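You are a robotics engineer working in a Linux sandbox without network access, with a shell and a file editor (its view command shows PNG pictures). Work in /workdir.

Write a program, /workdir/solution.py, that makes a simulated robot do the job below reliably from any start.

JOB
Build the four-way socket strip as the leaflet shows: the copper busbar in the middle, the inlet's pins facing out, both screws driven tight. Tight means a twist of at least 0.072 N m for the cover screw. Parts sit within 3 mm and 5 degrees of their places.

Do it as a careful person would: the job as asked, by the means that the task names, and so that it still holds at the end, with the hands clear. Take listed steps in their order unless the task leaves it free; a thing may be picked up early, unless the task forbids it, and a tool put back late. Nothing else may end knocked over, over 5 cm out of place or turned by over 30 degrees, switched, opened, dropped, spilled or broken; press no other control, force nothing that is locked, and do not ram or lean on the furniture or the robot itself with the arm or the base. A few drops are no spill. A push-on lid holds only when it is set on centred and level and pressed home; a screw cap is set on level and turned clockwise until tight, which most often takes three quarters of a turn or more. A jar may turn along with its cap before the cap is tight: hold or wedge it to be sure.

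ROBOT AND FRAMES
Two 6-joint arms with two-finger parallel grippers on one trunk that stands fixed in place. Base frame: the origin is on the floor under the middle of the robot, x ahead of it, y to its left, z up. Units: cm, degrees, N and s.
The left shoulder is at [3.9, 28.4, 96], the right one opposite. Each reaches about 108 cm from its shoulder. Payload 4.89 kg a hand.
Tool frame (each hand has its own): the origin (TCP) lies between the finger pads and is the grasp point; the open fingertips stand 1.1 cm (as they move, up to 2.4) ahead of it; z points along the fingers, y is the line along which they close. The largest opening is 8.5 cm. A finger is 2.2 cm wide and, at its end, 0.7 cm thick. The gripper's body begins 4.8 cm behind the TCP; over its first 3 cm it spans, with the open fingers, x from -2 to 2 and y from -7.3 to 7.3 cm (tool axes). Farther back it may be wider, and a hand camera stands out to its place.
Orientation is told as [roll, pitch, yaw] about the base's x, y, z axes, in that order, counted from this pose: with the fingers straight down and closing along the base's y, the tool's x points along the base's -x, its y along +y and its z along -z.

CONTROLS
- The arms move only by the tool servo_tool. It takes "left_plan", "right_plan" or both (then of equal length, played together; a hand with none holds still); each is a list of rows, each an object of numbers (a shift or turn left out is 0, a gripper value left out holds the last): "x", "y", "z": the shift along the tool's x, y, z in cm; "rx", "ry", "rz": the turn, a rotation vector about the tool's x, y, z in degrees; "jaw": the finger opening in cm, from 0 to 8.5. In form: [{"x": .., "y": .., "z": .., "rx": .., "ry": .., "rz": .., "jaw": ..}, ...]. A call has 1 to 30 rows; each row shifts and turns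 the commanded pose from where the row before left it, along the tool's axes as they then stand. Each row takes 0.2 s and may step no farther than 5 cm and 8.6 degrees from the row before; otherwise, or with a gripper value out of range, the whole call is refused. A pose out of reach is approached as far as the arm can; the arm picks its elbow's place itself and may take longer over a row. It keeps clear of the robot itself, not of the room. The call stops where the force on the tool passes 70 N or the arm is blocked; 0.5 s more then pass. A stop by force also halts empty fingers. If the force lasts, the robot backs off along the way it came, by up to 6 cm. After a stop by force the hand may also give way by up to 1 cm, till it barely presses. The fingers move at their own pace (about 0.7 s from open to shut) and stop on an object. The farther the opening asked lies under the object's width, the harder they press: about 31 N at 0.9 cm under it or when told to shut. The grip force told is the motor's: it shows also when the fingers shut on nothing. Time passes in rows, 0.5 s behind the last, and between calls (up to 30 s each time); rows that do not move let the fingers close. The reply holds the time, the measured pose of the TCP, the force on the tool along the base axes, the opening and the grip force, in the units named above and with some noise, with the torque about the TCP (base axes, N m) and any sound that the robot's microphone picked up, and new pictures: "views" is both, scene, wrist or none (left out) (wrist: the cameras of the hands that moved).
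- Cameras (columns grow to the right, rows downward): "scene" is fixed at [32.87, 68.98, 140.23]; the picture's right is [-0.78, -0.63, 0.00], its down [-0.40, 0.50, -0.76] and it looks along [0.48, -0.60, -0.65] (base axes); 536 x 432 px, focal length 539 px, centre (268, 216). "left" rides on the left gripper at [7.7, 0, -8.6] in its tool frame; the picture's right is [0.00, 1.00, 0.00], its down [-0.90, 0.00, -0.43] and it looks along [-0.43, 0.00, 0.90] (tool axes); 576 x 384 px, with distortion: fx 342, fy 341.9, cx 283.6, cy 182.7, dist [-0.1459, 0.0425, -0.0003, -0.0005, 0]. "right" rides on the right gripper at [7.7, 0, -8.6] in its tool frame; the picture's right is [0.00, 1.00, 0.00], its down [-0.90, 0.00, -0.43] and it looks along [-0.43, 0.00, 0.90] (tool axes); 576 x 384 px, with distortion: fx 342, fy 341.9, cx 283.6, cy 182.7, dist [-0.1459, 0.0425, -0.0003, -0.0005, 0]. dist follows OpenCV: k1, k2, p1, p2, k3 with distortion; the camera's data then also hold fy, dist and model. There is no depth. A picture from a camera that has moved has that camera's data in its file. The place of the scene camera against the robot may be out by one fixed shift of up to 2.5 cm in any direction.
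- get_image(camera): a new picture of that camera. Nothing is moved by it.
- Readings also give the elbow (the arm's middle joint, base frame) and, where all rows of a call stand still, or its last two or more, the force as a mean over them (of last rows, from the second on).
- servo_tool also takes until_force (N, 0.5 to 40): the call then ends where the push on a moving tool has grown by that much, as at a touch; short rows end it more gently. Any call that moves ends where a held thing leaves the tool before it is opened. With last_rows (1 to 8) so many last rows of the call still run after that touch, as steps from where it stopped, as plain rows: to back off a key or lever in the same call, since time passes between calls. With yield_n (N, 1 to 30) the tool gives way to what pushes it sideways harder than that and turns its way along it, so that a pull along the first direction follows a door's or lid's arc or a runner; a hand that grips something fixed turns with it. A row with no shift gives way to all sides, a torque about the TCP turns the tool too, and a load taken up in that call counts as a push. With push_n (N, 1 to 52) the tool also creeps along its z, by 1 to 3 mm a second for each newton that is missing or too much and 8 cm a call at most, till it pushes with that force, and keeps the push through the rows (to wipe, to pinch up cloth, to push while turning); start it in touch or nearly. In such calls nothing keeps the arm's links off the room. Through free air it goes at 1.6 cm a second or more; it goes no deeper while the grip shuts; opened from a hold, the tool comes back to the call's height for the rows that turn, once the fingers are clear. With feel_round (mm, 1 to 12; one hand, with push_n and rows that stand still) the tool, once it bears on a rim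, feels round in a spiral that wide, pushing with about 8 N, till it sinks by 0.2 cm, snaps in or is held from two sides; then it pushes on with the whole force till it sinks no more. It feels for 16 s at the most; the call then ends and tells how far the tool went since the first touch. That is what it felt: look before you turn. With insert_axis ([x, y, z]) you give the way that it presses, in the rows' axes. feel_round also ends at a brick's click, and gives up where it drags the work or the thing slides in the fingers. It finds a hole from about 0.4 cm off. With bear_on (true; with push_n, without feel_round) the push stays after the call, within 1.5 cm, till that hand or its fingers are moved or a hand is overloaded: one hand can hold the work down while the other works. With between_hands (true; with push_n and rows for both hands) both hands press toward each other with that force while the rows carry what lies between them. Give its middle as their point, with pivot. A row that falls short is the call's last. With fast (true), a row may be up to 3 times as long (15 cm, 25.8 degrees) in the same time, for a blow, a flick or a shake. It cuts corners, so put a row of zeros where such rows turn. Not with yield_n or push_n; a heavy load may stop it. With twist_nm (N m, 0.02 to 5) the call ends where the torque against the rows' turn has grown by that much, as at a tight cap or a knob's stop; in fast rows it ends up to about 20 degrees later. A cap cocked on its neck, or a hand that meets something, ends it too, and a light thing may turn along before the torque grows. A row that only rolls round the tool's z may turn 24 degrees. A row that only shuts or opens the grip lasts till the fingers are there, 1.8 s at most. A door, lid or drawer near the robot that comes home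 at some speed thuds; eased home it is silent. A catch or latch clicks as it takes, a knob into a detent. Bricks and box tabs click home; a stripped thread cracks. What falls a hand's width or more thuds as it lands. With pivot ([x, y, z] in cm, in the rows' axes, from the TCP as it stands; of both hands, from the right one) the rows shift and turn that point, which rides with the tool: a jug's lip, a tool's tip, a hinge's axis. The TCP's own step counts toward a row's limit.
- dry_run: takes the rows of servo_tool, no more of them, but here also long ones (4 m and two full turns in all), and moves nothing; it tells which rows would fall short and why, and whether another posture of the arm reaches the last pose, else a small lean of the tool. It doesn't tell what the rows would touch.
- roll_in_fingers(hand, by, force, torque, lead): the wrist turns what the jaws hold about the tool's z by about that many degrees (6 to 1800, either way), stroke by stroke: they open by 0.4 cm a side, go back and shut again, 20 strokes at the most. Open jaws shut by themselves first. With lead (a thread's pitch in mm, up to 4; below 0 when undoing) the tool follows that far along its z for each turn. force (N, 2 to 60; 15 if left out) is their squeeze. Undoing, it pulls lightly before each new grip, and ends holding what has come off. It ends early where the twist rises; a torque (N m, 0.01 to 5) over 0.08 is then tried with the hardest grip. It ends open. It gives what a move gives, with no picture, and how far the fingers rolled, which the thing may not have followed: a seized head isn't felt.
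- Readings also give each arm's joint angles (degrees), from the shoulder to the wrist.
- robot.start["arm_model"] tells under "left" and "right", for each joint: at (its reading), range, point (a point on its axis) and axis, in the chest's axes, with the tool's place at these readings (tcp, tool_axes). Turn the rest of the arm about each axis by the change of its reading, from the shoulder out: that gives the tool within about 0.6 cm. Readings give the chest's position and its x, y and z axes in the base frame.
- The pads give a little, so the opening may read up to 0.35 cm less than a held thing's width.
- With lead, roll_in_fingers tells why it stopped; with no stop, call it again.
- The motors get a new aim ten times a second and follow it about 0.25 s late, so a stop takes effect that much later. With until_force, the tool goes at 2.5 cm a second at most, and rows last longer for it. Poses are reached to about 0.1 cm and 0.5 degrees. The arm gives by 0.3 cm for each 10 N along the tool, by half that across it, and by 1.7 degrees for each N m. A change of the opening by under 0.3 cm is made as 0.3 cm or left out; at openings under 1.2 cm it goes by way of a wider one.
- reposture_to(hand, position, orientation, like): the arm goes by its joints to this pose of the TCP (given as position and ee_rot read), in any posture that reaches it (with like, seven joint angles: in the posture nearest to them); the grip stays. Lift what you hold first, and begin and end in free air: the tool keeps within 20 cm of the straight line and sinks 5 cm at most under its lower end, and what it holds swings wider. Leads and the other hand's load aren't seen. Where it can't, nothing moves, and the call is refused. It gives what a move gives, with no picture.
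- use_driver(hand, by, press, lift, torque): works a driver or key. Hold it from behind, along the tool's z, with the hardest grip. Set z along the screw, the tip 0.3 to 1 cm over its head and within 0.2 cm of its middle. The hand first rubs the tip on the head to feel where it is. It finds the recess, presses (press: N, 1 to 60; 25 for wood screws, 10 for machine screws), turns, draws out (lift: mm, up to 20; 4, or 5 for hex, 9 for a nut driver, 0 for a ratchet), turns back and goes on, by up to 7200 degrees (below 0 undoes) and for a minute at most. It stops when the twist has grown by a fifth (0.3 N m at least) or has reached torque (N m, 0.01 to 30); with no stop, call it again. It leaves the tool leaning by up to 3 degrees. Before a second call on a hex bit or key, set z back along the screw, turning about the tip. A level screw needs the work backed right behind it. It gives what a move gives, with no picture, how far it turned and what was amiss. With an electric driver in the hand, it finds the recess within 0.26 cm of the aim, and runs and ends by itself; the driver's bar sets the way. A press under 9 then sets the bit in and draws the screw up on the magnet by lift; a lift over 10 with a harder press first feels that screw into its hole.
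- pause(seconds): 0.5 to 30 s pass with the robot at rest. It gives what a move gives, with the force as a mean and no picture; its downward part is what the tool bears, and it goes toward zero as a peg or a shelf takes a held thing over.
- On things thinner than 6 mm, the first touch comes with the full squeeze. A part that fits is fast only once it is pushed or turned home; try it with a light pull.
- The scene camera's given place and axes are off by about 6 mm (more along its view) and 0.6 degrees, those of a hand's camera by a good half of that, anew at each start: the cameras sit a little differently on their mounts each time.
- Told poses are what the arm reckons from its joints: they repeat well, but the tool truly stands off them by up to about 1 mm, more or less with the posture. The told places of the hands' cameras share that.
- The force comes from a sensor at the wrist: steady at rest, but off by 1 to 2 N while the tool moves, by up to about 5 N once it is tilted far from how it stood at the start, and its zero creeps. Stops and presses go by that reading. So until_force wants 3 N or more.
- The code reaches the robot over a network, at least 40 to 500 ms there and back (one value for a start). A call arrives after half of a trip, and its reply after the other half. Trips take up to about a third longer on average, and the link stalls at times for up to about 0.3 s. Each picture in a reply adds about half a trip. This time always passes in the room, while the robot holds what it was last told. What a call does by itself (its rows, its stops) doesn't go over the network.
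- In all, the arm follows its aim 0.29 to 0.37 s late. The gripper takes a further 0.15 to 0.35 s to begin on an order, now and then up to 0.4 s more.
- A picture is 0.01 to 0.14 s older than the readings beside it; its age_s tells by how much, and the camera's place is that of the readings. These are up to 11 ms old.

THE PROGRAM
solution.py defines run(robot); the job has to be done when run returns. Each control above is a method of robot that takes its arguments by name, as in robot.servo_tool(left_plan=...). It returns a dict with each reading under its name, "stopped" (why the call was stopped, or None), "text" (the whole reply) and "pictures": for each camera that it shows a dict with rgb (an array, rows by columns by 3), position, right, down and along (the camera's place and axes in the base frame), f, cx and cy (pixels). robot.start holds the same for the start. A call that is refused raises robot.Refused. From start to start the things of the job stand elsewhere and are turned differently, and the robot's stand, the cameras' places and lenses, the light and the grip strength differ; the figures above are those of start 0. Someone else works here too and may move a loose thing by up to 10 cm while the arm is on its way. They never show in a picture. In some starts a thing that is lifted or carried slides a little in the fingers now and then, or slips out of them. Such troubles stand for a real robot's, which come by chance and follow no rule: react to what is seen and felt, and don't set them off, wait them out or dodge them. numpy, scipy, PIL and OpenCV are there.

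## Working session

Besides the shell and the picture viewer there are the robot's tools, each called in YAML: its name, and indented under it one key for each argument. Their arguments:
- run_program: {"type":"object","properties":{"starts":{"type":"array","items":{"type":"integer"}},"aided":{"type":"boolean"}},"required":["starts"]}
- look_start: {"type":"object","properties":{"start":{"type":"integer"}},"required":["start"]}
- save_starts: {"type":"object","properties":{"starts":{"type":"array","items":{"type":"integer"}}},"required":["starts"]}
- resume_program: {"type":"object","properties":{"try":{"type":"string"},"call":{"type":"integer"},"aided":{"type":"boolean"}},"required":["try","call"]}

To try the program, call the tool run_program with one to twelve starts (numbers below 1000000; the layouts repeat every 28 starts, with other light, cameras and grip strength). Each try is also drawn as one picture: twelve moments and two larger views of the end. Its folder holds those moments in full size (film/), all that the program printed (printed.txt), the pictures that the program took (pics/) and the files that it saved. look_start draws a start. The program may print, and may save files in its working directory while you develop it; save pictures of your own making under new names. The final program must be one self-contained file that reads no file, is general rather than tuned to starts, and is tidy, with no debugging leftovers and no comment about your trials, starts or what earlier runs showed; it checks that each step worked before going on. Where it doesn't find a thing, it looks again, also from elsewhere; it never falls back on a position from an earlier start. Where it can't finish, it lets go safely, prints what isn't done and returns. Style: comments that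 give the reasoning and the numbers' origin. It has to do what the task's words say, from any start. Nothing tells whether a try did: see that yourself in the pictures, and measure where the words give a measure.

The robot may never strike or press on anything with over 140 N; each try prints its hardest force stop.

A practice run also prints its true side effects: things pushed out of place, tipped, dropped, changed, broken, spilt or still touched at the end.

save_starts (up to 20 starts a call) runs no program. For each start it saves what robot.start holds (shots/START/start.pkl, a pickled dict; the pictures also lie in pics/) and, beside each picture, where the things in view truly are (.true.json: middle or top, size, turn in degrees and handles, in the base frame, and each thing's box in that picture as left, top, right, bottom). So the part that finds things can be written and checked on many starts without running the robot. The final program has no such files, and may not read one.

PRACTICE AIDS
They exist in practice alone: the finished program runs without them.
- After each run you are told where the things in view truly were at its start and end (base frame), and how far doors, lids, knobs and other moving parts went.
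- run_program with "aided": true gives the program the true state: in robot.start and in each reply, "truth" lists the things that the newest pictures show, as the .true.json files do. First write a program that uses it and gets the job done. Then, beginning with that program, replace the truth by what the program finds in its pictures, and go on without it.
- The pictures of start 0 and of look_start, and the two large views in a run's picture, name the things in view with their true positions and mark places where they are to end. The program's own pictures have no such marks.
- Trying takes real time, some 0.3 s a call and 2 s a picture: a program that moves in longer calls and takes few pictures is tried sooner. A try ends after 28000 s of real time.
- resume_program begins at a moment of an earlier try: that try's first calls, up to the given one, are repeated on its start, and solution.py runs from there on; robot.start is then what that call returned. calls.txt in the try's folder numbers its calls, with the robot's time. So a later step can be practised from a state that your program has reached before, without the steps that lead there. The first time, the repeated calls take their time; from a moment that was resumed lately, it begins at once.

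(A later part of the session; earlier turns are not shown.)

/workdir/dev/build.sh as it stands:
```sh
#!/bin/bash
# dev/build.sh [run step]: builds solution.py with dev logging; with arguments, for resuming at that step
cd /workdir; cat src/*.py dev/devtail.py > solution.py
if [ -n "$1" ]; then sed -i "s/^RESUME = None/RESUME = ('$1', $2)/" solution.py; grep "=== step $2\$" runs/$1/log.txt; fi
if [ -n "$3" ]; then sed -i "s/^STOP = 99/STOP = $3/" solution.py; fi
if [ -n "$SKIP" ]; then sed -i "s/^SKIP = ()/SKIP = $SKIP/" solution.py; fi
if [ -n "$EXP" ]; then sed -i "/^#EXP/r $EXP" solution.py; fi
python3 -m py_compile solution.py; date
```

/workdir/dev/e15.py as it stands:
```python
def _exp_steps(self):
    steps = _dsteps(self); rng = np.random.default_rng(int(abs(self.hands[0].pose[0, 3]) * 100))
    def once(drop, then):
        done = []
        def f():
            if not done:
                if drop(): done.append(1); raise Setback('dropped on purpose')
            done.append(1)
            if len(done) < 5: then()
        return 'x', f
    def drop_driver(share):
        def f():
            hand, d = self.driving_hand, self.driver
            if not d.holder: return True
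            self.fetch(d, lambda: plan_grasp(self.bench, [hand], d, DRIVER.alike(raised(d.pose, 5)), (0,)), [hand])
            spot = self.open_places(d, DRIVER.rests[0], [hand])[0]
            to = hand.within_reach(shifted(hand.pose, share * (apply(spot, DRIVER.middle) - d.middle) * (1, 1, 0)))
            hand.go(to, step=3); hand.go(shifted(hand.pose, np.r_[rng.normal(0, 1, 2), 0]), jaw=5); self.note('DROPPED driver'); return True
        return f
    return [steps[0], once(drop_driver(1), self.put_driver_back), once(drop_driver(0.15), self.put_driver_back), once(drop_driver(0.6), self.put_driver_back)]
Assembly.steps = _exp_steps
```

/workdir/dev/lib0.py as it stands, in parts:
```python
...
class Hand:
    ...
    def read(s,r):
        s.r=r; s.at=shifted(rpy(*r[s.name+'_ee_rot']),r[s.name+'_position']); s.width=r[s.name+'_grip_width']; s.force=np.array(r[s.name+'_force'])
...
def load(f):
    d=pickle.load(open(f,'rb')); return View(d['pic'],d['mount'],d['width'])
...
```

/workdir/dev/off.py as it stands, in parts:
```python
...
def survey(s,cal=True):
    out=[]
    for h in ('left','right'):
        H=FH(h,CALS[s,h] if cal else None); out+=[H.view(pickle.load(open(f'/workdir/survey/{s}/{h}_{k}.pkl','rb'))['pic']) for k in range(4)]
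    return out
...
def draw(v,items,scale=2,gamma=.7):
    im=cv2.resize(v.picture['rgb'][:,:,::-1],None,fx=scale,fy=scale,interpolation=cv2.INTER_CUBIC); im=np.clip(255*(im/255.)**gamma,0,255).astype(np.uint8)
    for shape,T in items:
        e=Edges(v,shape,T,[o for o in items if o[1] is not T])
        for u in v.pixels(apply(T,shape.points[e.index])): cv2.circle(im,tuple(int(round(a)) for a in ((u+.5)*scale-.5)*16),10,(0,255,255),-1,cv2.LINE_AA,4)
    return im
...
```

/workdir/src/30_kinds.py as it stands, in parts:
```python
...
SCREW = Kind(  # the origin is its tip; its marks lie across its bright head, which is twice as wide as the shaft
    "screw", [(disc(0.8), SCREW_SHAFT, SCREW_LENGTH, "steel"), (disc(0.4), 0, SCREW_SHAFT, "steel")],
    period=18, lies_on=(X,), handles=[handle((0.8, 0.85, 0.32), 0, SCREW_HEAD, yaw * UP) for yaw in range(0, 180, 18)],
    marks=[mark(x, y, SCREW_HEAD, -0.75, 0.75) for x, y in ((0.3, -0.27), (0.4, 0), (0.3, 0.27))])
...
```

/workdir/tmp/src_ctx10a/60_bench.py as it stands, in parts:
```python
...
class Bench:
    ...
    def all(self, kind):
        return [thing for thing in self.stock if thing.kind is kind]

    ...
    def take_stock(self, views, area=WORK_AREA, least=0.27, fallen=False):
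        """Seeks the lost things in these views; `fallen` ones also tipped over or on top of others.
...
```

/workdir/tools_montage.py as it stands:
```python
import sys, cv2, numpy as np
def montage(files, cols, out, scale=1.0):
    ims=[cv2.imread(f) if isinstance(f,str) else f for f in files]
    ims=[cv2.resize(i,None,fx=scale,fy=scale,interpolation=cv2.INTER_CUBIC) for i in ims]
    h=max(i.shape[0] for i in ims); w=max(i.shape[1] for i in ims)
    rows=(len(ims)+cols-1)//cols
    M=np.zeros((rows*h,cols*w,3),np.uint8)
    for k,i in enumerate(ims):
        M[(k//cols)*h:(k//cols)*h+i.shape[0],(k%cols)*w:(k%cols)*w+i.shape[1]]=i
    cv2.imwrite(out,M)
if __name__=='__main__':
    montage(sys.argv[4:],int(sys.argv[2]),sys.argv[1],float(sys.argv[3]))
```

View /workdir/runs/039_start16/pics/000_scene.png

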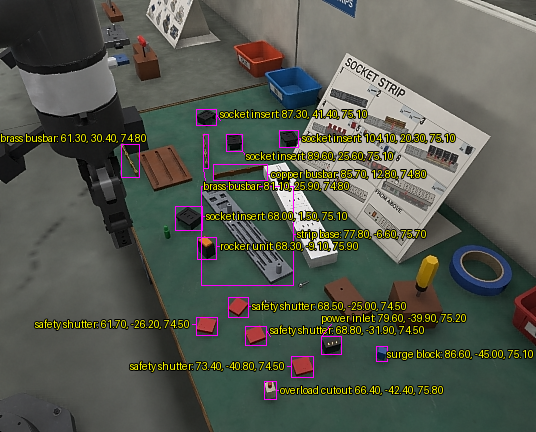

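```bash
cd /workdir && export OMP_NUM_THREADS=1 OPENBLAS_NUM_THREADS=1; cat > tmp/q.py <<'E'
exec(open('/workdir/dev/off.py').read())
vs=survey(16); b=Bench(); r=np.load(f'/workdir/tmp/room16.npz'); b.on_mat=r['on_mat']
b.take_stock(vs)
print([t.kind.name for t in b.lost])
for t in b.all(SCREW): print(t.lost, np.round(t.middle,1), getattr(t,'quality',0))
pickle.dump([(t.kind.name,t.pose) for t in b.things],open('tmp/found16b.pkl','wb'))
montage([draw(v,[(t.kind,t.pose) for t in b.all(SCREW) if not t.lost],1) for v in vs[4:]],2,'tmp/a.png') if 0 else cv2.imwrite('tmp/a.png',np.vstack([np.hstack([draw(v,[(t.kind,t.pose) for t in b.all(SCREW) if not t.lost],1) for v in vs[k:k+2]]) for k in (4,6)]))
E
python3 tmp/q.py
```

```text
[]
False [ 74.3 -26.6  74.3] 0.6552997307151683
False [ 82.7 -25.6  74.3] 0.5819235211236405
```

```bash
cd /workdir && export OMP_NUM_THREADS=1 OPENBLAS_NUM_THREADS=1; cp tmp/found16b.pkl tmp/found16.pkl; python3 dev/plan1.py 16 16 16 | head -1; EXP=dev/e15.py dev/build.sh
```

```text
16 16s cov:r-10 scr:r55 (scw:r15>19) scr:r55 (sck:r25S>10) (sck:r25S>10)
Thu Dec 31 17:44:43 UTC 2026Traceback (most recent call last):
  File "/workdir/dev/plan1.py", line 35, in <module>
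    print(s,f'{time.time()-t:.0f}s',' '.join(w.line),flush=True)
    ~~~~~^^^^^^^^^^^^^^^^^^^^^^^^^^^^^^^^^^^^^^^^^^^^^^^^^^^^^^^
BrokenPipeError: [Errno 32] Broken pipe
Exception ignored on flushing sys.stdout:
BrokenPipeError: [Errno 32] Broken pipe
```

run_program:
  starts: [34,50]

```text
start 34: the program ran to its end; ended at 655 s after 239 calls; force stops 0; side effects: way sheath was pushed out of place; picture: runs/040_start34/film.png
truly, at the start (base frame, cm): strip base middle [81.4, -1.5, 75.7], turned -92.0 degrees; brass busbar middle [65.4, 24.2, 75.2], turned -80.0 degrees; copper busbar middle [91.7, 44.7, 74.8], turned 75.0 degrees; brass busbar middle [68.9, 24.8, 75.2], turned -80.0 degrees; socket insert middle [89.0, 20.2, 75.1], turned -159.0 degrees; safety shutter middle [70.8, -32.3, 74.5], turned 112.0 degrees; socket insert middle [83.7, 43.1, 75.1], turned -57.0 degrees; safety shutter middle [69.9, -20.4, 74.5], turned -89.0 degrees; socket insert middle [66.0, 8.1, 75.1], turned 61.0 degrees; safety shutter middle [73.9, 10.8, 74.5], turned 57.0 degrees; socket insert middle [92.4, 28.0, 75.1], turned -100.0 degrees; safety shutter middle [81.5, -21.9, 74.5], turned -78.0 degrees; power inlet middle [69.4, -37.5, 75.2], turned -18.0 degrees; overload cutout middle [87.7, -2.9, 75.8], turned 79.0 degrees; surge block middle [85.9, -22.2, 75.1], turned 39.0 degrees; rocker unit middle [70.5, -25.8, 75.9], turned -165.0 degrees
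truly, at the end (base frame, cm): strip base middle [81.4, -1.5, 75.7], turned -92.0 degrees; brass busbar middle [65.4, 24.2, 75.2], turned -80.0 degrees; copper busbar middle [91.7, 44.7, 74.8], turned 75.0 degrees; brass busbar middle [68.9, 24.8, 75.2], turned -80.0 degrees; socket insert middle [89.0, 20.2, 75.1], turned -159.0 degrees; safety shutter middle [70.8, -32.3, 74.5], turned 112.0 degrees; socket insert middle [83.7, 43.1, 75.1], turned -57.0 degrees; safety shutter middle [69.9, -20.4, 74.5], turned -89.0 degrees; socket insert middle [66.0, 8.1, 75.1], turned 61.0 degrees; safety shutter middle [73.9, 10.8, 74.5], turned 57.0 degrees; socket insert middle [92.4, 28.0, 75.1], turned -100.0 degrees; safety shutter middle [81.5, -21.9, 74.5], turned -78.0 degrees; power inlet middle [69.4, -37.5, 75.2], turned -18.0 degrees; overload cutout middle [87.7, -2.9, 75.8], turned 79.0 degrees; surge block middle [85.9, -22.2, 75.1], turned 39.0 degrees; rocker unit middle [70.5, -25.8, 75.9], turned -165.0 degrees
end 654.6 239 64

start 50: the program ran to its end; ended at 710 s after 257 calls; force stops 0; side effects: none; picture: runs/040_start50/film.png
truly, at the start (base frame, cm): strip base middle [71.8, -11.6, 75.7], turned 81.0 degrees; brass busbar middle [62.4, 23.3, 75.2], turned -94.0 degrees; copper busbar middle [103.3, 20.5, 74.8], turned 163.0 degrees; brass busbar middle [75.1, 23.3, 74.8], turned -102.0 degrees; socket insert middle [85.0, 16.1, 75.1], turned 105.0 degrees; safety shutter middle [81.4, -19.6, 74.5], turned -172.0 degrees; socket insert middle [84.2, 38.3, 75.1], turned -149.0 degrees; safety shutter middle [64.0, -41.8, 74.5], turned -113.0 degrees; socket insert middle [83.1, 26.0, 75.1], turned 133.0 degrees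; safety shutter middle [61.3, -7.3, 74.5], turned 76.0 degrees; socket insert middle [71.2, 39.8, 75.1], turned -42.0 degrees; safety shutter middle [70.1, -38.9, 74.5], turned -95.0 degrees; power inlet middle [73.7, -44.0, 75.2], turned -119.0 degrees; overload cutout middle [96.3, -38.5, 75.8], turned -88.0 degrees; surge block middle [68.3, -30.5, 75.1], turned -22.0 degrees; rocker unit middle [94.2, -24.2, 75.9], turned 49.0 degrees
truly, at the end (base frame, cm): strip base middle [71.8, -11.6, 75.7], turned 81.0 degrees; brass busbar middle [62.4, 23.3, 75.2], turned -94.0 degrees; copper busbar middle [103.3, 20.5, 74.8], turned 163.0 degrees; brass busbar middle [75.1, 23.3, 74.8], turned -102.0 degrees; socket insert middle [85.0, 16.1, 75.1], turned 105.0 degrees; safety shutter middle [81.4, -19.6, 74.5], turned -172.0 degrees; socket insert middle [84.2, 38.3, 75.1], turned -149.0 degrees; safety shutter middle [64.0, -41.8, 74.5], turned -113.0 degrees; socket insert middle [83.1, 26.0, 75.1], turned 133.0 degrees; safety shutter middle [61.3, -7.3, 74.5], turned 76.0 degrees; socket insert middle [71.2, 39.8, 75.1], turned -42.0 degrees; safety shutter middle [70.1, -38.9, 74.5], turned -95.0 degrees; power inlet middle [73.7, -44.0, 75.2], turned -119.0 degrees; overload cutout middle [96.3, -38.5, 75.8], turned -88.0 degrees; surge block middle [68.3, -30.5, 75.1], turned -22.0 degrees; rocker unit middle [94.2, -24.2, 75.9], turned 49.0 degrees
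end 710.3 257 74
```

```bash
cd /workdir && for s in 34 50; do grep -v "held\|settled\|plan\|gripped" runs/040_start$s/log.txt | tail -n +4 | cut -c1-150; echo; done
```

```text
119s c43 p20 move screwdriver's block right tool[0.0, 1.49, 5.45] open 8.4 goal[88.6, -41.4, 79.4] yt[-164.0, 25.0] True
161s c46 p21 confirm screwdriver's block 0.70 [0.08 0.03 -0.00 | 0.0 -0.0 0.3] 0.70 0.69
184s c55 p22 confirm screwdriver's block 0.74 [-0.01 0.05 -0.00 | -0.0 0.0 -0.3] 0.74 0.74
198s c62 p22    >> heard: thud, thud
198s c62 p22 DROPPED driver
198s c62 p22 SETBACK dropped on purpose
220s c70 p25 looked for screwdriver 0.42 ('0.62', '[85.34 -43.15 75.15 | 56.2 76.7 -56.2]') []
220s c70 p25 move screwdriver right tool[-2.07, 0.0, 11.8] open 4.6 goal[72.1, -12.7, 77.2] yt[-60.0, -0.0] False
229s c72 p26 confirm screwdriver 0.62 [0.00 0.08 0.01 | 0.2 -0.0 0.0] 0.62 0.62
250s c80 p26 set down 0.01
262s c84 p27 confirm screwdriver 0.75 [-0.00 0.01 0.05 | -0.1 0.0 0.0] 0.75 0.75
276s c91 p28 confirm screwdriver's block 0.95 [-0.07 -0.02 -0.00 | 0.0 0.0 -0.4] 0.95 0.95
281s c94 p29 confirm screwdriver's block 0.90 [0.01 0.01 0.00 | 0.0 0.0 0.4] 0.90 0.90
307s c102 p29 touch gap 0.16 [0.08 0.01 -0.14 | 0.2 0.2 -0.2] [0.1, -0.6, 1.6]
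328s c110 p32 confirm screwdriver's block 0.56 [0.05 -0.06 0.00 | -0.0 0.0 0.4] 0.54 0.56
328s c110 p32 inspect screwdriver 0.50 [-0.09 -0.11 0.13 | -0.8 0.8 -1.8] True 0.49 0.50
334s c112 p33 confirm screwdriver's block 0.58 [0.02 0.05 0.00 | 0.0 0.0 -0.8] 0.58 0.58
348s c119 p33 DROPPED driver
348s c119 p33 SETBACK dropped on purpose
369s c127 p36 looked for screwdriver 0.42 ('0.55', '[86.73 -47.19 75.15 | 17.3 88.8 -17.3]') []
369s c127 p36 move screwdriver right tool[-2.07, -0.0, 10.85] open 4.6 goal[71.7, -11.9, 77.2] yt[-60.0, -0.0] False
376s c129 p37 confirm screwdriver 0.63 [0.00 -0.02 0.02 | 0.1 -0.0 0.0] 0.63 0.63
397s c137 p37 set down -0.00
405s c141 p38 confirm screwdriver 0.60 [-0.00 0.04 -0.07 | 0.1 0.0 0.0] 0.60 0.60
419s c148 p39 confirm screwdriver's block 0.96 [-0.14 0.04 0.00 | 0.0 0.0 0.2] 0.96 0.96
424s c151 p40 confirm screwdriver's block 0.79 [-0.08 0.05 0.00 | 0.0 0.0 0.5] 0.78 0.79
431s c154 p40 touch gap 4.88 [-3.47 0.03 -3.44 | 0.1 -0.1 0.2] [-0.1, -1.0, 2.1]
436s c156 p40 peck [1.4, 0.0] [0.22, 0.01, 4.88]
454s c160 p40 peck [-1.4, -0.0] [-0.28, 0.01, 0.06]
476s c168 p43 confirm screwdriver's block 0.65 [0.28 -0.12 0.00 | 0.0 -0.0 -0.4] 0.63 0.65
476s c168 p43 inspect screwdriver 0.46 [-0.04 -0.02 0.06 | 0.2 0.1 1.2] True 0.46 0.46
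482s c170 p44 confirm screwdriver's block 0.76 [-0.03 0.03 0.00 | 0.0 0.0 0.5] 0.76 0.76
494s c177 p44    >> heard: thud
494s c177 p44 DROPPED driver
494s c177 p44 SETBACK dropped on purpose
497s c178 p44    >> heard: thud
515s c185 p47 looked for screwdriver 0.42 True ['screwdriver']
573s c209 p58 looked for screwdriver 0.30 ('0.54', '[78.32 -46.73 74.95 | 53.0 77.9 -53.8]') []
578s c211 p59 confirm screwdriver 0.59 [-0.00 0.04 -0.08 | 0.2 0.0 -0.0] 0.59 0.59
595s c218 p60 confirm screwdriver's block 0.97 [-0.11 -0.18 0.00 | 0.0 -0.0 -0.3] 0.97 0.97
600s c221 p61 confirm screwdriver's block 0.92 [-0.01 -0.03 0.00 | 0.0 0.0 -0.0] 0.91 0.92
624s c228 p61 touch gap 0.03 [0.01 -0.01 -0.05 | 0.1 -0.4 -0.0] [1.2, -1.1, 1.6]
647s c236 p64 confirm screwdriver's block 0.51 [0.06 0.26 0.00 | 0.0 -0.0 0.3] 0.38 0.51
647s c236 p64 inspect screwdriver 0.51 [-0.05 0.00 0.09 | -0.0 0.1 0.0] True 0.50 0.51

165s c46 p21 confirm screwdriver's block 0.69 [0.01 0.01 -0.00 | -0.0 -0.0 0.3] 0.69 0.69
180s c53 p21    >> heard: thud
180s c53 p21 DROPPED driver
180s c53 p21 SETBACK dropped on purpose
182s c54 p21    >> heard: thud
200s c61 p24 looked for screwdriver 0.42 True ['screwdriver']
259s c85 p35 looked for screwdriver 0.30 ('0.49', '[91.46 -56.44 75.15 | -58.0 75.8 58.0]') []
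259s c85 p35 move screwdriver right tool[-2.07, 0.0, 12.74] open 4.6 goal[61.4, 10.5, 77.2] yt[120.0, -0.0] False
271s c88 p36 confirm screwdriver 0.51 [-0.00 0.08 0.03 | 0.1 -0.0 0.0] 0.51 0.51
294s c96 p36 set down -0.00
301s c100 p37 confirm screwdriver 0.56 [-0.00 0.22 -0.05 | 0.6 -0.0 -0.0] 0.52 0.56
319s c107 p38 confirm screwdriver's block 0.94 [0.09 0.19 0.00 | -0.0 0.0 -0.2] 0.94 0.94
324s c110 p39 confirm screwdriver's block 0.93 [0.02 0.02 0.00 | 0.0 -0.0 0.5] 0.93 0.93
334s c114 p39 touch gap 4.86 [-3.44 0.01 -3.44 | -0.0 -0.3 0.1] [2.0, 0.9, 1.8]
338s c116 p39 peck [1.4, 0.0] [0.28, 0.04, 4.88]
357s c120 p39 peck [-1.4, -0.0] [-0.31, -0.01, 0.08]
380s c128 p42 confirm screwdriver's block 0.64 [-0.04 -0.29 0.00 | 0.0 0.0 -0.3] 0.54 0.64
380s c128 p42 inspect screwdriver 0.50 [-0.01 0.09 0.09 | 0.0 -0.0 0.3] True 0.50 0.50
387s c130 p43 confirm screwdriver's block 0.60 [-0.08 0.08 -0.00 | 0.0 0.0 -0.2] 0.60 0.60
402s c137 p43    >> heard: thud
402s c137 p43 DROPPED driver
402s c137 p43 SETBACK dropped on purpose
421s c145 p46 looked for screwdriver 0.42 ('0.53', '[88.91 -52.98 75.15 | 64.2 72.4 -64.2]') []
421s c145 p46 move screwdriver right tool[-2.07, -0.0, 11.8] open 4.6 goal[66.1, 2.3, 77.2] yt[-60.0, -0.0] False
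427s c147 p47 confirm screwdriver 0.56 [-0.00 0.09 -0.04 | 0.4 -0.0 0.0] 0.56 0.56
450s c155 p47 set down 0.02
457s c159 p48 confirm screwdriver 0.60 [-0.00 0.09 0.04 | 0.3 0.0 -0.0] 0.60 0.60
474s c166 p49 confirm screwdriver's block 0.99 [0.15 -0.08 0.00 | 0.0 0.0 0.3] 0.99 0.99
479s c169 p50 confirm screwdriver's block 0.91 [0.01 -0.04 0.00 | 0.0 -0.0 -0.1] 0.91 0.91
493s c175 p50 touch gap 4.32 [-3.00 0.05 -3.11 | 0.2 -0.0 0.4] [-5.7, -0.9, 2.2]
503s c176 p50    >> the right tool went since the first touch: [-0.04, 0.23, -4.23]
505s c177 p50 felt 0.06 [0.21 0.09 -0.29 | 0.3 -0.6 0.4] [-5.6, -1.4, 2.2]
527s c185 p53 confirm screwdriver's block 0.59 [-0.05 0.22 0.00 | 0.0 0.0 0.1] 0.59 0.59
527s c185 p53 inspect screwdriver 0.48 [-0.02 -0.04 0.08 | 0.4 -0.8 -0.1] True 0.46 0.48
532s c187 p54 confirm screwdriver's block 0.57 [-0.14 -0.02 0.00 | -0.0 0.0 -0.0] 0.57 0.57
546s c194 p54    >> heard: thud, thud
546s c194 p54 DROPPED driver
546s c194 p54 SETBACK dropped on purpose
564s c202 p57 looked for screwdriver 0.42 True ['screwdriver']
624s c226 p68 looked for screwdriver 0.30 ('0.54', '[86.58 -58.08 74.78 | -115.6 18.9 118.1]') []
631s c228 p69 confirm screwdriver 0.59 [-0.00 0.04 -0.02 | 0.2 0.0 -0.0] 0.59 0.59
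648s c235 p70 confirm screwdriver's block 0.83 [0.10 0.07 -0.00 | -0.0 -0.0 0.5] 0.83 0.83
653s c238 p71 confirm screwdriver's block 0.92 [0.02 0.02 0.00 | 0.0 0.0 -0.5] 0.92 0.92
658s c240 p71 touch gap 4.84 [3.32 0.01 -3.52 | -0.2 0.1 -0.2] [1.6, 0.2, 2.4]
663s c242 p71 peck [1.4, 0.0] [0.23, 0.01, 4.86]
670s c244 p71 peck [-1.4, -0.0] [-0.34, 0.02, 4.25]
678s c245 p71    >> the right tool went since the first touch: [-0.05, -0.16, -4.33]
680s c246 p71 felt -0.08 [0.04 0.05 0.15 | 0.3 3.4 0.5] [1.8, 0.4, 2.1]
701s c254 p74 confirm screwdriver's block 0.54 [0.01 -0.05 0.00 | 0.0 0.0 -0.8] 0.54 0.53
701s c254 p74 inspect screwdriver 0.61 [-0.09 0.08 0.09 | 0.5 1.3 -0.0] True 0.61 0.60
```

```bash
cd /workdir && export OMP_NUM_THREADS=1 OPENBLAS_NUM_THREADS=1; cat dev/see.py; grep -n "shutter" runs/026_start34/log.txt | head -14 | cut -c1-150
```

```text
exec(open('/workdir/dev/off.py').read())
# usage: see.py half scale name run:n ...   (crop round the thing of that name nearest to the picture's middle; name '-' = whole picture; 'x,y,z' = point; prefix ! = no overlay)
half,scale,name=int(sys.argv[1]),int(sys.argv[2]),sys.argv[3]; ims=[]; bare=name[0]=='!'; name=name.lstrip('!')
for a in sys.argv[4:]:
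    r,n=a.split(':'); v=rv(r,int(n)); items=[] if bare else v.things
    if name=='-': im=draw(v,items,scale)
    else:
        p=eval(name) if ',' in name else min((apply(T,k.middle) for k,T in v.things if k.name.startswith(name)),key=lambda p:length(v.pixels(p)-(288,192)))
        im=zoom(v,p,items,half,scale,.6)
    cv2.putText(im,a[4:],(3,14),0,.45,(255,255,0),1); ims.append(im)
W=max(1,min(len(ims),1500//ims[0].shape[1]))
while len(ims)%W: ims.append(ims[0]*0)
cv2.imwrite('/workdir/tmp/a.png',np.vstack([np.hstack(ims[i:i+W]) for i in range(0,len(ims),W)]))
89:578s c215 p62 plan shutter right tool[-0.0, 0.0, 2.77] open 5.0 goal[81.5, 0.3, 79.2] yt[88.0, -0.0]
90:587s c218 p63 confirm shutter 0.74 [-0.06 0.03 -0.00 | -0.0 0.0 -0.3] 0.74 0.74
91:594s c222 p63 gripped shutter 3.00 3.00 [0.06 -0.00 0.05 | 0.1 0.3 -0.1]
92:599s c225 p64 held shutter 0.99 [0.05 0.02 0.01 | -0.0 -0.0 -0.0]
94:604s c228 p65 held shutter 0.99 [-0.00 0.02 0.00 | -0.0 -0.0 -0.0]
99:631s c238 p68 inspect shutter 0.79 [0.00 -0.05 -0.08 | -1.2 -0.5 -0.1] True 0.79 0.79
101:631s c238 p68 plan shutter right tool[-0.0, 0.0, 2.77] open 5.0 goal[81.4, -4.1, 79.2] yt[-92.0, 0.0]
102:636s c240 p69 confirm shutter 0.73 [0.03 0.01 -0.00 | -0.0 0.0 -0.4] 0.73 0.73
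103:643s c244 p69 gripped shutter 3.00 3.00 [-0.02 -0.05 -0.02 | 0.0 -0.3 -0.1]
104:648s c247 p70 held shutter 0.88 [-0.05 -0.01 0.00 | 0.0 -0.0 -0.0]
106:653s c250 p71 held shutter 0.97 [-0.00 -0.00 0.00 | -0.0 -0.0 0.0]
111:678s c260 p74 inspect shutter 0.93 [-0.01 -0.02 -0.09 | 0.1 1.0 -0.1] True 0.93 0.93
113:678s c260 p74 plan shutter right tool[0.0, -0.0, 2.77] open 5.0 goal[81.3, -8.5, 79.2] yt[-92.0, 0.0]
114:689s c263 p75 confirm shutter 0.71 [-0.01 0.02 -0.00 | 0.0 -0.0 -0.7] 0.71 0.71
```

```bash
cd /workdir && export OMP_NUM_THREADS=1 OPENBLAS_NUM_THREADS=1; python3 dev/see.py 55 3 '!shutter' 026_start34:63 026_start34:66 026_start34:67 026_start34:68
```

```text
(no output)
```

View /workdir/tmp/a.png

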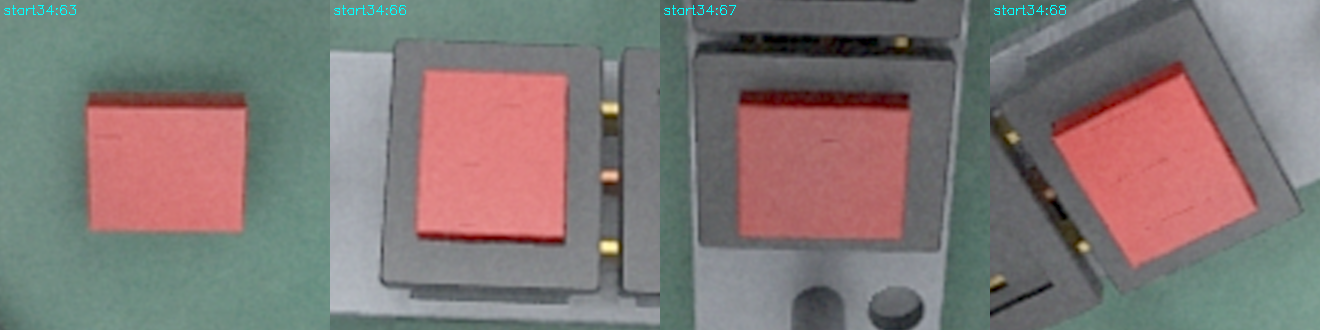

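```bash
cd /workdir && dev/build.sh
```

```text
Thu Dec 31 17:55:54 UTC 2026
```

run_program:
  starts: [57,58,60,63,64,66,69,72,79,82]

```text
start 57: the program ran to its end; ended at 2055 s after 659 calls; force stops 0; side effects: none; picture: runs/041_start57/film.png
truly, at the start (base frame, cm): strip base middle [75.6, -3.4, 75.7], turned -91.0 degrees; brass busbar middle [63.5, 27.5, 75.2], turned -86.0 degrees; copper busbar middle [96.5, 5.3, 74.8], turned 103.0 degrees; brass busbar middle [85.4, 25.5, 74.8], turned 139.0 degrees; socket insert middle [77.3, 41.8, 75.1], turned 110.0 degrees; safety shutter middle [62.5, -32.0, 74.5], turned -98.0 degrees; socket insert middle [62.7, -4.2, 75.1], turned -179.0 degrees; safety shutter middle [76.2, -36.2, 74.5], turned -176.0 degrees; socket insert middle [67.3, 12.8, 75.1], turned 14.0 degrees; safety shutter middle [72.7, -28.3, 74.5], turned -174.0 degrees; socket insert middle [87.5, 13.7, 75.1], turned 11.0 degrees; safety shutter middle [65.9, -37.0, 74.5], turned -64.0 degrees; power inlet middle [64.7, -17.9, 75.2], turned 13.0 degrees; overload cutout middle [68.0, -11.6, 75.8], turned -141.0 degrees; surge block middle [67.7, -2.4, 75.1], turned 92.0 degrees; rocker unit middle [93.6, -28.1, 75.9], turned 141.0 degrees
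truly, at the end (base frame, cm): strip base middle [75.2, -3.5, 75.7], turned -91.0 degrees; brass busbar middle [73.7, -8.2, 75.2], turned -91.0 degrees; copper busbar middle [75.1, -8.3, 75.2], turned 88.0 degrees; brass busbar middle [76.5, -8.3, 75.2], turned 89.0 degrees; socket insert middle [75.3, -1.7, 75.5], turned 89.0 degrees; safety shutter middle [75.0, -10.5, 76.9], turned -91.0 degrees; socket insert middle [75.1, -6.1, 75.5], turned -91.0 degrees; safety shutter middle [75.3, -1.7, 76.9], turned -91.0 degrees; socket insert middle [74.9, -14.9, 75.5], turned -91.0 degrees; safety shutter middle [74.8, -14.9, 76.9], turned -91.0 degrees; socket insert middle [75.0, -10.5, 75.5], turned -92.0 degrees; safety shutter middle [75.1, -6.1, 76.9], turned -91.0 degrees; power inlet middle [75.6, 11.5, 75.6], turned -92.0 degrees; overload cutout middle [74.2, 8.8, 76.2], turned -91.0 degrees; surge block middle [76.8, 8.7, 75.5], turned 88.0 degrees; rocker unit middle [75.4, 5.7, 76.3], turned 89.0 degrees
end 2055.1 659 150

start 58: the program ran to its end; ended at 2422 s after 758 calls; force stops 0; side effects: none; picture: runs/041_start58/film.png
truly, at the start (base frame, cm): strip base middle [79.6, -9.8, 75.7], turned -89.0 degrees; brass busbar middle [64.2, 24.4, 74.8], turned 78.0 degrees; copper busbar middle [100.5, 10.6, 74.8], turned 93.0 degrees; brass busbar middle [73.8, 24.0, 75.2], turned -90.0 degrees; socket insert middle [85.3, 38.8, 75.1], turned 74.0 degrees; safety shutter middle [69.9, -9.5, 74.5], turned -141.0 degrees; socket insert middle [71.7, 41.0, 75.1], turned -94.0 degrees; safety shutter middle [67.5, -48.4, 74.5], turned 135.0 degrees; socket insert middle [81.8, 10.8, 75.1], turned 124.0 degrees; safety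 shutter middle [68.0, 3.9, 74.5], turned 72.0 degrees; socket insert middle [97.5, 25.6, 75.1], turned -25.0 degrees; safety shutter middle [82.0, -35.9, 74.5], turned -107.0 degrees; power inlet middle [69.6, -17.7, 75.2], turned -126.0 degrees; overload cutout middle [66.8, -32.3, 75.8], turned -111.0 degrees; surge block middle [65.8, -26.0, 75.1], turned 146.0 degrees; rocker unit middle [79.1, -41.1, 75.9], turned 89.0 degrees
truly, at the end (base frame, cm): strip base middle [79.3, -9.8, 75.7], turned -89.0 degrees; safety shutter middle [79.3, -8.0, 76.9], turned 91.0 degrees; socket insert middle [79.3, -8.0, 75.5], turned -89.0 degrees; power inlet middle [79.1, 5.1, 75.6], turned -89.0 degrees; overload cutout middle [77.8, 2.4, 76.2], turned -89.0 degrees; surge block middle [80.4, 2.4, 75.5], turned 91.0 degrees; rocker unit middle [79.2, -0.7, 76.3], turned 91.0 degrees; pilot lens middle [77.5, -3.6, 76.2], turned -91.0 degrees; strip cover middle [79.3, -9.9, 76.2], turned -89.0 degrees; cover screw middle [79.2, -3.6, 76.9], turned -133.0 degrees
end 2422.3 758 170

start 60: the program ran to its end; ended at 1873 s after 609 calls; force stops 0; side effects: none; picture: runs/041_start60/film.png
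truly, at the start (base frame, cm): strip base middle [72.0, -17.7, 75.7], turned -91.0 degrees; brass busbar middle [59.0, 19.2, 74.8], turned 94.0 degrees; copper busbar middle [73.5, 12.9, 75.2], turned -89.0 degrees; brass busbar middle [69.9, 12.8, 75.2], turned -89.0 degrees; socket insert middle [83.6, 5.1, 75.1], turned 29.0 degrees; safety shutter middle [58.8, -17.6, 74.5], turned -25.0 degrees; socket insert middle [83.7, 16.3, 75.1], turned 0.0 degrees; safety shutter middle [64.3, -9.9, 74.5], turned 69.0 degrees; socket insert middle [68.3, 31.3, 75.1], turned -155.0 degrees; safety shutter middle [95.3, -41.7, 74.5], turned -58.0 degrees; socket insert middle [90.1, 17.6, 75.1], turned -88.0 degrees; safety shutter middle [62.9, -36.2, 74.5], turned -95.0 degrees; power inlet middle [64.4, -27.0, 75.2], turned 178.0 degrees; overload cutout middle [67.1, -39.6, 75.8], turned -146.0 degrees; surge block middle [77.5, -54.8, 75.1], turned 4.0 degrees; rocker unit middle [67.4, -50.8, 75.9], turned 101.0 degrees
truly, at the end (base frame, cm): strip base middle [71.9, -17.8, 75.7], turned -92.0 degrees; brass busbar middle [73.2, -22.6, 75.2], turned 88.0 degrees; copper busbar middle [71.8, -22.5, 75.2], turned -91.0 degrees; brass busbar middle [70.4, -22.5, 75.2], turned -92.0 degrees; safety shutter middle [71.7, -29.1, 76.9], turned -91.0 degrees; socket insert middle [71.8, -24.8, 75.5], turned -91.0 degrees; socket insert middle [72.0, -15.9, 75.5], turned 89.0 degrees; safety shutter middle [71.9, -20.3, 76.9], turned -91.0 degrees; socket insert middle [71.9, -20.4, 75.5], turned -92.0 degrees; power inlet middle [72.4, -2.8, 75.6], turned -91.0 degrees; overload cutout middle [71.0, -5.5, 76.2], turned -92.0 degrees; rocker unit middle [72.2,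 -8.6, 76.3], turned 88.0 degrees; strip cover middle [72.0, -17.7, 76.2], turned -92.0 degrees; cover screw middle [71.5, -32.4, 76.9], turned 50.0 degrees; cover screw middle [72.1, -11.6, 76.9], turned -110.0 degrees
end 1873.0 609 149

start 63: the program ran to its end; ended at 2211 s after 636 calls; force stops 0; side effects: none; picture: runs/041_start63/film.png
truly, at the start (base frame, cm): strip base middle [77.2, -9.3, 75.7], turned -90.0 degrees; brass busbar middle [60.1, 17.8, 74.8], turned -107.0 degrees; copper busbar middle [64.6, -8.5, 74.8], turned -146.0 degrees; brass busbar middle [72.0, 18.1, 75.2], turned -86.0 degrees; socket insert middle [86.6, 32.9, 75.1], turned -9.0 degrees; safety shutter middle [71.6, -54.6, 74.5], turned -125.0 degrees; socket insert middle [82.4, 19.8, 75.1], turned -114.0 degrees; safety shutter middle [73.5, -46.6, 74.5], turned -99.0 degrees; socket insert middle [65.4, 0.2, 75.1], turned -101.0 degrees; safety shutter middle [71.9, -33.7, 74.5], turned 6.0 degrees; socket insert middle [86.5, 10.2, 75.1], turned 94.0 degrees; safety shutter middle [82.0, -41.1, 74.5], turned -102.0 degrees; power inlet middle [62.4, -31.6, 75.2], turned 77.0 degrees; overload cutout middle [72.7, -29.7, 75.8], turned 90.0 degrees; surge block middle [62.6, -16.2, 75.1], turned -70.0 degrees; rocker unit middle [95.0, -13.1, 75.9], turned -90.0 degrees
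truly, at the end (base frame, cm): strip base middle [76.9, -9.2, 75.7], turned -90.0 degrees; brass busbar middle [78.3, -14.0, 75.2], turned -90.0 degrees; copper busbar middle [76.9, -14.0, 75.2], turned -90.0 degrees; brass busbar middle [75.5, -14.0, 75.2], turned -90.0 degrees; socket insert middle [76.9, -7.4, 75.5], turned -90.0 degrees; socket insert middle [76.9, -11.8, 75.5], turned -90.0 degrees; safety shutter middle [76.9, -20.6, 76.9], turned 90.0 degrees; socket insert middle [76.9, -16.2, 75.5], turned 90.0 degrees; overload cutout middle [75.7, 3.0, 76.2], turned 90.0 degrees; surge block middle [78.3, 3.0, 75.5], turned -90.0 degrees; rocker unit middle [77.0, 0.0, 76.3], turned -90.0 degrees; pilot lens middle [75.3, -3.1, 76.2], turned -55.0 degrees; strip cover middle [76.9, -9.2, 76.2], turned -90.0 degrees; cover screw middle [76.9, -3.0, 76.9], turned -114.0 degrees
end 2210.9 636 153

start 64: the program ran to its end; ended at 2421 s after 705 calls; force stops 0; side effects: none; picture: runs/041_start64/film.png
truly, at the start (base frame, cm): strip base middle [74.2, -0.3, 75.7], turned -54.0 degrees; brass busbar middle [64.8, 30.3, 74.8], turned 72.0 degrees; copper busbar middle [76.6, 49.1, 74.8], turned -158.0 degrees; brass busbar middle [75.6, 33.9, 75.2], turned -88.0 degrees; socket insert middle [101.6, 36.0, 75.1], turned -136.0 degrees; safety shutter middle [66.1, -31.6, 74.5], turned -35.0 degrees; socket insert middle [88.9, 24.8, 75.1], turned 79.0 degrees; safety shutter middle [85.0, -22.8, 74.5], turned 145.0 degrees; socket insert middle [90.0, 43.3, 75.1], turned 109.0 degrees; safety shutter middle [71.0, -43.5, 74.5], turned -31.0 degrees; socket insert middle [76.2, 18.2, 75.1], turned 101.0 degrees; safety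 shutter middle [65.3, -18.1, 74.5], turned -89.0 degrees; power inlet middle [76.7, -20.7, 75.2], turned 79.0 degrees; overload cutout middle [87.4, -37.3, 75.8], turned -70.0 degrees; surge block middle [77.8, -29.3, 75.1], turned 5.0 degrees; rocker unit middle [70.4, -25.5, 75.9], turned 103.0 degrees
truly, at the end (base frame, cm): strip base middle [73.5, -0.3, 75.7], turned -54.0 degrees; safety shutter middle [72.4, 1.1, 76.9], turned -54.0 degrees; safety shutter middle [75.0, -2.5, 76.9], turned 126.0 degrees; overload cutout middle [65.3, 8.8, 76.2], turned -54.0 degrees; rocker unit middle [68.1, 7.1, 76.3], turned 126.0 degrees; pilot lens middle [68.5, 3.7, 76.2], turned 160.0 degrees; strip cover middle [73.5, -0.3, 76.2], turned -54.0 degrees; cover screw middle [69.8, 4.7, 76.9], turned -65.0 degrees
end 2421.2 705 170

start 66: the program ran to its end; ended at 1963 s after 651 calls; force stops 0; side effects: none; picture: runs/041_start66/film.png
truly, at the start (base frame, cm): strip base middle [69.9, -11.6, 75.7], turned 89.0 degrees; brass busbar middle [66.2, 16.8, 75.2], turned -105.0 degrees; copper busbar middle [91.2, 22.2, 74.8], turned 91.0 degrees; brass busbar middle [69.7, 15.9, 75.2], turned -105.0 degrees; socket insert middle [83.3, 28.2, 75.1], turned 97.0 degrees; safety shutter middle [82.5, -32.3, 74.5], turned -27.0 degrees; socket insert middle [90.9, 8.5, 75.1], turned -73.0 degrees; safety shutter middle [67.5, -47.4, 74.5], turned -122.0 degrees; socket insert middle [103.9, 26.3, 75.1], turned -66.0 degrees; safety shutter middle [75.0, -48.5, 74.5], turned 172.0 degrees; socket insert middle [83.2, 1.1, 75.1], turned 169.0 degrees; safety shutter middle [67.2, -33.2, 74.5], turned -62.0 degrees; power inlet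 middle [82.3, -19.0, 75.2], turned 90.0 degrees; overload cutout middle [75.7, -33.2, 75.8], turned 53.0 degrees; surge block middle [86.7, -32.0, 75.1], turned 81.0 degrees; rocker unit middle [82.8, -39.8, 75.9], turned 46.0 degrees
truly, at the end (base frame, cm): strip base middle [70.3, -11.4, 75.7], turned 86.0 degrees; safety shutter middle [70.8, -4.5, 76.9], turned -95.0 degrees; safety shutter middle [70.5, -8.9, 76.9], turned -93.0 degrees; safety shutter middle [71.1, 0.0, 76.9], turned -94.0 degrees; rocker unit middle [69.7, -20.7, 76.3], turned 86.0 degrees; strip cover middle [70.3, -11.5, 76.2], turned 86.0 degrees; cover screw middle [71.4, 3.2, 76.9], turned 120.0 degrees; cover screw middle [69.9, -17.6, 76.9], turned 150.0 degrees
end 1962.6 651 151

start 69: the program ran to its end; ended at 1915 s after 618 calls; force stops 0; side effects: none; picture: runs/041_start69/film.png
truly, at the start (base frame, cm): strip base middle [70.0, -2.0, 75.7], turned -53.0 degrees; brass busbar middle [59.7, 22.8, 75.2], turned -94.0 degrees; copper busbar middle [66.9, 22.4, 75.2], turned -94.0 degrees; brass busbar middle [63.3, 22.6, 75.2], turned -94.0 degrees; socket insert middle [79.6, 26.6, 75.1], turned -139.0 degrees; safety shutter middle [61.4, -48.5, 74.5], turned 133.0 degrees; socket insert middle [87.8, 26.6, 75.1], turned -38.0 degrees; safety shutter middle [63.9, -31.0, 74.5], turned 5.0 degrees; socket insert middle [100.3, 22.7, 75.1], turned -65.0 degrees; safety shutter middle [77.8, -28.5, 74.5], turned 92.0 degrees; socket insert middle [64.5, 39.3, 75.1], turned 112.0 degrees; safety shutter middle [78.5, -40.6, 74.5], turned -90.0 degrees; power inlet middle [67.3, -26.3, 75.2], turned -77.0 degrees; overload cutout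 middle [60.9, -26.8, 75.8], turned 41.0 degrees; surge block middle [98.3, -5.1, 75.1], turned -116.0 degrees; rocker unit middle [69.4, -40.4, 75.9], turned -91.0 degrees
truly, at the end (base frame, cm): strip base middle [69.9, -2.1, 75.7], turned -54.0 degrees; safety shutter middle [71.5, -4.2, 76.9], turned 126.0 degrees; safety shutter middle [76.7, -11.3, 76.9], turned -54.0 degrees; safety shutter middle [74.1, -7.8, 76.9], turned 126.0 degrees; safety shutter middle [68.8, -0.6, 76.9], turned -54.0 degrees; overload cutout middle [61.6, 6.9, 76.2], turned 127.0 degrees; rocker unit middle [64.5, 5.3, 76.3], turned -54.0 degrees; pilot lens middle [64.9, 1.8, 76.2], turned 115.0 degrees; strip cover middle [69.9, -2.2, 76.2], turned -54.0 degrees; cover screw middle [66.2, 2.9, 76.9], turned -106.0 degrees
end 1915.5 618 150

start 72: the program ran to its end; ended at 2150 s after 695 calls; force stops 0; side effects: none; picture: runs/041_start72/film.png
truly, at the start (base frame, cm): strip base middle [77.8, -6.6, 75.7], turned -85.0 degrees; brass busbar middle [61.3, 30.4, 74.8], turned -88.0 degrees; copper busbar middle [85.7, 12.8, 74.8], turned -9.0 degrees; brass busbar middle [81.1, 25.9, 74.8], turned -107.0 degrees; socket insert middle [104.1, 20.3, 75.1], turned -8.0 degrees; safety shutter middle [73.4, -40.8, 74.5], turned 79.0 degrees; socket insert middle [87.3, 41.4, 75.1], turned 115.0 degrees; safety shutter middle [68.5, -25.0, 74.5], turned 119.0 degrees; socket insert middle [89.6, 25.6, 75.1], turned 163.0 degrees; safety shutter middle [61.7, -26.2, 74.5], turned 51.0 degrees; socket insert middle [68.0, 1.5, 75.1], turned 25.0 degrees; safety shutter middle [68.8, -31.9, 74.5], turned -93.0 degrees; power inlet middle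 [79.6, -39.9, 75.2], turned -100.0 degrees; overload cutout middle [66.4, -42.4, 75.8], turned -10.0 degrees; surge block middle [86.6, -45.0, 75.1], turned -48.0 degrees; rocker unit middle [68.3, -9.1, 75.9], turned -165.0 degrees
truly, at the end (base frame, cm): strip base middle [78.2, -6.7, 75.7], turned -84.0 degrees; brass busbar middle [80.1, -11.4, 75.2], turned -84.0 degrees; copper busbar middle [78.8, -11.5, 75.2], turned -84.0 degrees; brass busbar middle [77.4, -11.7, 75.2], turned -84.0 degrees; socket insert middle [79.0, -13.7, 75.5], turned -84.0 degrees; safety shutter middle [78.0, -4.9, 76.9], turned 96.0 degrees; socket insert middle [78.1, -5.0, 75.5], turned 96.0 degrees; safety shutter middle [78.9, -13.7, 76.9], turned 96.0 degrees; socket insert middle [78.5, -9.4, 75.5], turned 96.0 degrees; safety shutter middle [78.5, -9.3, 76.9], turned 96.0 degrees; socket insert middle [79.4, -18.1, 75.5], turned 96.0 degrees; safety shutter middle [79.4, -18.1, 76.9], turned -84.0 degrees; power inlet middle [76.7, 8.1, 75.6], turned -84.0 degrees; overload cutout middle [75.7, 5.2, 76.2], turned 96.0 degrees; surge block middle [78.3, 5.5, 75.5], turned -84.0 degrees; rocker unit middle [77.3, 2.4, 76.3], turned -84.0 degrees
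end 2150.3 695 163

start 79: the program ran to its end; ended at 2009 s after 623 calls; force stops 0; side effects: none; picture: runs/041_start79/film.png
truly, at the start (base frame, cm): strip base middle [70.2, -24.1, 75.7], turned 77.0 degrees; brass busbar middle [65.2, 14.0, 75.2], turned -90.0 degrees; copper busbar middle [87.8, 4.1, 74.8], turned 23.0 degrees; brass busbar middle [68.8, 14.0, 75.2], turned -90.0 degrees; socket insert middle [59.2, 15.4, 75.1], turned 89.0 degrees; safety shutter middle [65.3, -48.8, 74.5], turned -92.0 degrees; socket insert middle [61.4, 27.7, 75.1], turned 54.0 degrees; safety shutter middle [80.8, -53.0, 74.5], turned 131.0 degrees; socket insert middle [66.9, -2.6, 75.1], turned 96.0 degrees; safety shutter middle [58.2, -17.8, 74.5], turned -70.0 degrees; socket insert middle [96.5, 15.6, 75.1], turned -177.0 degrees; safety shutter middle [75.7, -44.8, 74.5], turned -102.0 degrees; power inlet middle [57.9, -34.9, 75.2], turned 115.0 degrees; overload cutout middle [59.5, -27.4, 75.8], turned 74.0 degrees; surge block middle [98.9, -34.3, 75.1], turned -20.0 degrees; rocker unit middle [72.5, -51.7, 75.9], turned 17.0 degrees
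truly, at the end (base frame, cm): strip base middle [70.3, -24.0, 75.7], turned 77.0 degrees; brass busbar middle [72.7, -19.7, 75.2], turned -103.0 degrees; copper busbar middle [71.4, -19.3, 75.2], turned 77.0 degrees; brass busbar middle [70.1, -19.0, 75.2], turned -103.0 degrees; safety shutter middle [69.9, -25.8, 76.9], turned -103.0 degrees; safety shutter middle [72.9, -12.9, 76.9], turned -103.0 degrees; socket insert middle [69.9, -25.8, 75.5], turned 77.0 degrees; power inlet middle [66.9, -38.6, 75.6], turned 77.0 degrees; overload cutout middle [68.7, -36.2, 76.2], turned 77.0 degrees; rocker unit middle [68.2, -33.0, 76.3], turned 77.0 degrees; strip cover middle [70.3, -24.0, 76.2], turned 77.0 degrees; cover screw middle [73.7, -9.7, 76.9], turned -133.0 degrees; cover screw middle [68.9, -30.1, 76.9], turned 60.0 degrees
end 2008.4 623 151

start 82: the program ran to its end; ended at 2191 s after 665 calls; force stops 0; side effects: none; picture: runs/041_start82/film.png
truly, at the start (base frame, cm): strip base middle [82.6, -6.9, 75.7], turned 87.0 degrees; brass busbar middle [63.3, 28.8, 74.8], turned 87.0 degrees; copper busbar middle [76.4, 22.3, 75.2], turned -87.0 degrees; brass busbar middle [89.0, 17.1, 74.8], turned 173.0 degrees; socket insert middle [89.2, 39.0, 75.1], turned -40.0 degrees; safety shutter middle [70.5, -21.3, 74.5], turned -67.0 degrees; socket insert middle [72.1, -8.0, 75.1], turned 22.0 degrees; safety shutter middle [78.8, -30.4, 74.5], turned -115.0 degrees; socket insert middle [68.7, 40.6, 75.1], turned -137.0 degrees; safety shutter middle [107.0, -30.9, 74.5], turned -67.0 degrees; socket insert middle [93.1, 26.8, 75.1], turned -2.0 degrees; safety shutter middle [65.6, -36.2, 74.5], turned -66.0 degrees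; power inlet middle [72.9, -41.1, 75.2], turned -114.0 degrees; overload cutout middle [74.3, -54.0, 75.8], turned 178.0 degrees; surge block middle [66.2, 0.2, 75.1], turned 37.0 degrees; rocker unit middle [74.3, -15.0, 75.9], turned 92.0 degrees
truly, at the end (base frame, cm): strip base middle [76.8, -10.9, 75.7], turned 86.0 degrees; brass busbar middle [78.5, -6.1, 75.2], turned 86.0 degrees; copper busbar middle [77.1, -6.0, 75.2], turned -94.0 degrees; brass busbar middle [75.7, -6.0, 75.2], turned 86.0 degrees; socket insert middle [76.6, -12.7, 75.5], turned -94.0 degrees; safety shutter middle [77.6, 0.5, 76.9], turned -94.0 degrees; socket insert middle [77.6, 0.5, 75.5], turned 86.0 degrees; safety shutter middle [77.3, -3.9, 76.9], turned -94.0 degrees; socket insert middle [77.0, -8.3, 75.5], turned -94.0 degrees; safety shutter middle [76.6, -12.7, 76.9], turned 86.0 degrees; socket insert middle [77.3, -3.9, 75.5], turned -94.0 degrees; safety shutter middle [76.9, -8.3, 76.9], turned -94.0 degrees; surge block middle [74.6, -22.9, 75.5], turned 86.0 degrees; rocker unit middle [75.9, -20.0, 76.7], turned 86.0 degrees; strip cover middle [76.8, -10.8, 76.2], turned 86.0 degrees; cover screw middle [77.8, 3.8, 76.9], turned 58.0 degrees
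end 2191.4 665 155
```

```bash
cd /workdir; ls runs/041_start82 | grep -v "pkl" ; for r in runs/041_start*; do echo "== $r"; grep "SETBACK\|heard\|looked for\|missing \['" $r/log.txt | cut -c1-170; done
```

```text
calls.txt
film
film.png
log.txt
pics
printed.txt
solution.py
== runs/041_start57
== runs/041_start58
747s c253 p64 SETBACK stopped in row 6 (right hand): the held thing left the tool; the commanded pose is now the measured one
766s c261 p67 looked for shutter 0.42 ('0.61', '[69.62 -41.15 74.00 | -0.0 0.0 125.6]') []
790s c269 p68 SETBACK the shutter is not in the jaws as it should be
808s c277 p71 looked for shutter 0.42 ('0.78', '[63.69 -40.70 74.00 | 0.0 0.0 121.4]') []
1719s c626 p151 SETBACK stopped in row 7 (right hand): the held thing left the tool; the commanded pose is now the measured one
1721s c627 p151    >> heard: thud
1737s c634 p154 looked for screwdriver 0.42 ('0.50', '[91.29 -42.12 75.15 | -104.0 38.1 104.0]') []
== runs/041_start60
== runs/041_start63
1194s c398 p105 SETBACK stopped in row 20 (right hand): the held thing left the tool; the commanded pose is now the measured one
1218s c406 p108 looked for inlet 0.42 ('0.56', '[70.05 -12.55 74.00 | 0.0 -0.0 174.8]') []
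== runs/041_start64
870s c300 p83 SETBACK stopped in row 5 (right hand): the held thing left the tool; the commanded pose is now the measured one
891s c308 p86 looked for shutter 0.42 ('0.81', '[80.54 -9.39 76.32 | -1.2 0.1 126.5]') []
1373s c473 p130 SETBACK the cover does not sit as it should
1391s c480 p133 looked for cover 0.42 ('0.88', '[73.77 -0.36 74.80 | 0.7 0.4 -53.9]') []
== runs/041_start66
== runs/041_start69
== runs/041_start72
666s c248 p69 SETBACK stopped in row 5 (right hand): the held thing left the tool; the commanded pose is now the measured one
686s c256 p72 looked for shutter 0.42 ('0.59', '[63.25 -24.54 74.00 | -0.0 -0.0 -124.0]') []
702s c263 p73 SETBACK stopped in row 7 (right hand): the held thing left the tool; the commanded pose is now the measured one
719s c271 p76 looked for shutter 0.42 ('0.63', '[63.33 -24.54 74.00 | 0.0 0.0 -128.4]') []
1590s c613 p151 SETBACK stopped in row 8 (right hand): the held thing left the tool; the commanded pose is now the measured one
1610s c621 p154 looked for screwdriver 0.42 ('0.29', '[89.04 -45.92 74.40 | 0.0 0.0 -26.4]') []
== runs/041_start79
== runs/041_start82
643s c224 p63 SETBACK the shutter is not in the jaws as it should be
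678s c237 p66 looked for shutter 0.42 ('0.81', '[88.97 -49.51 74.00 | 0.0 0.0 51.8]') []
```

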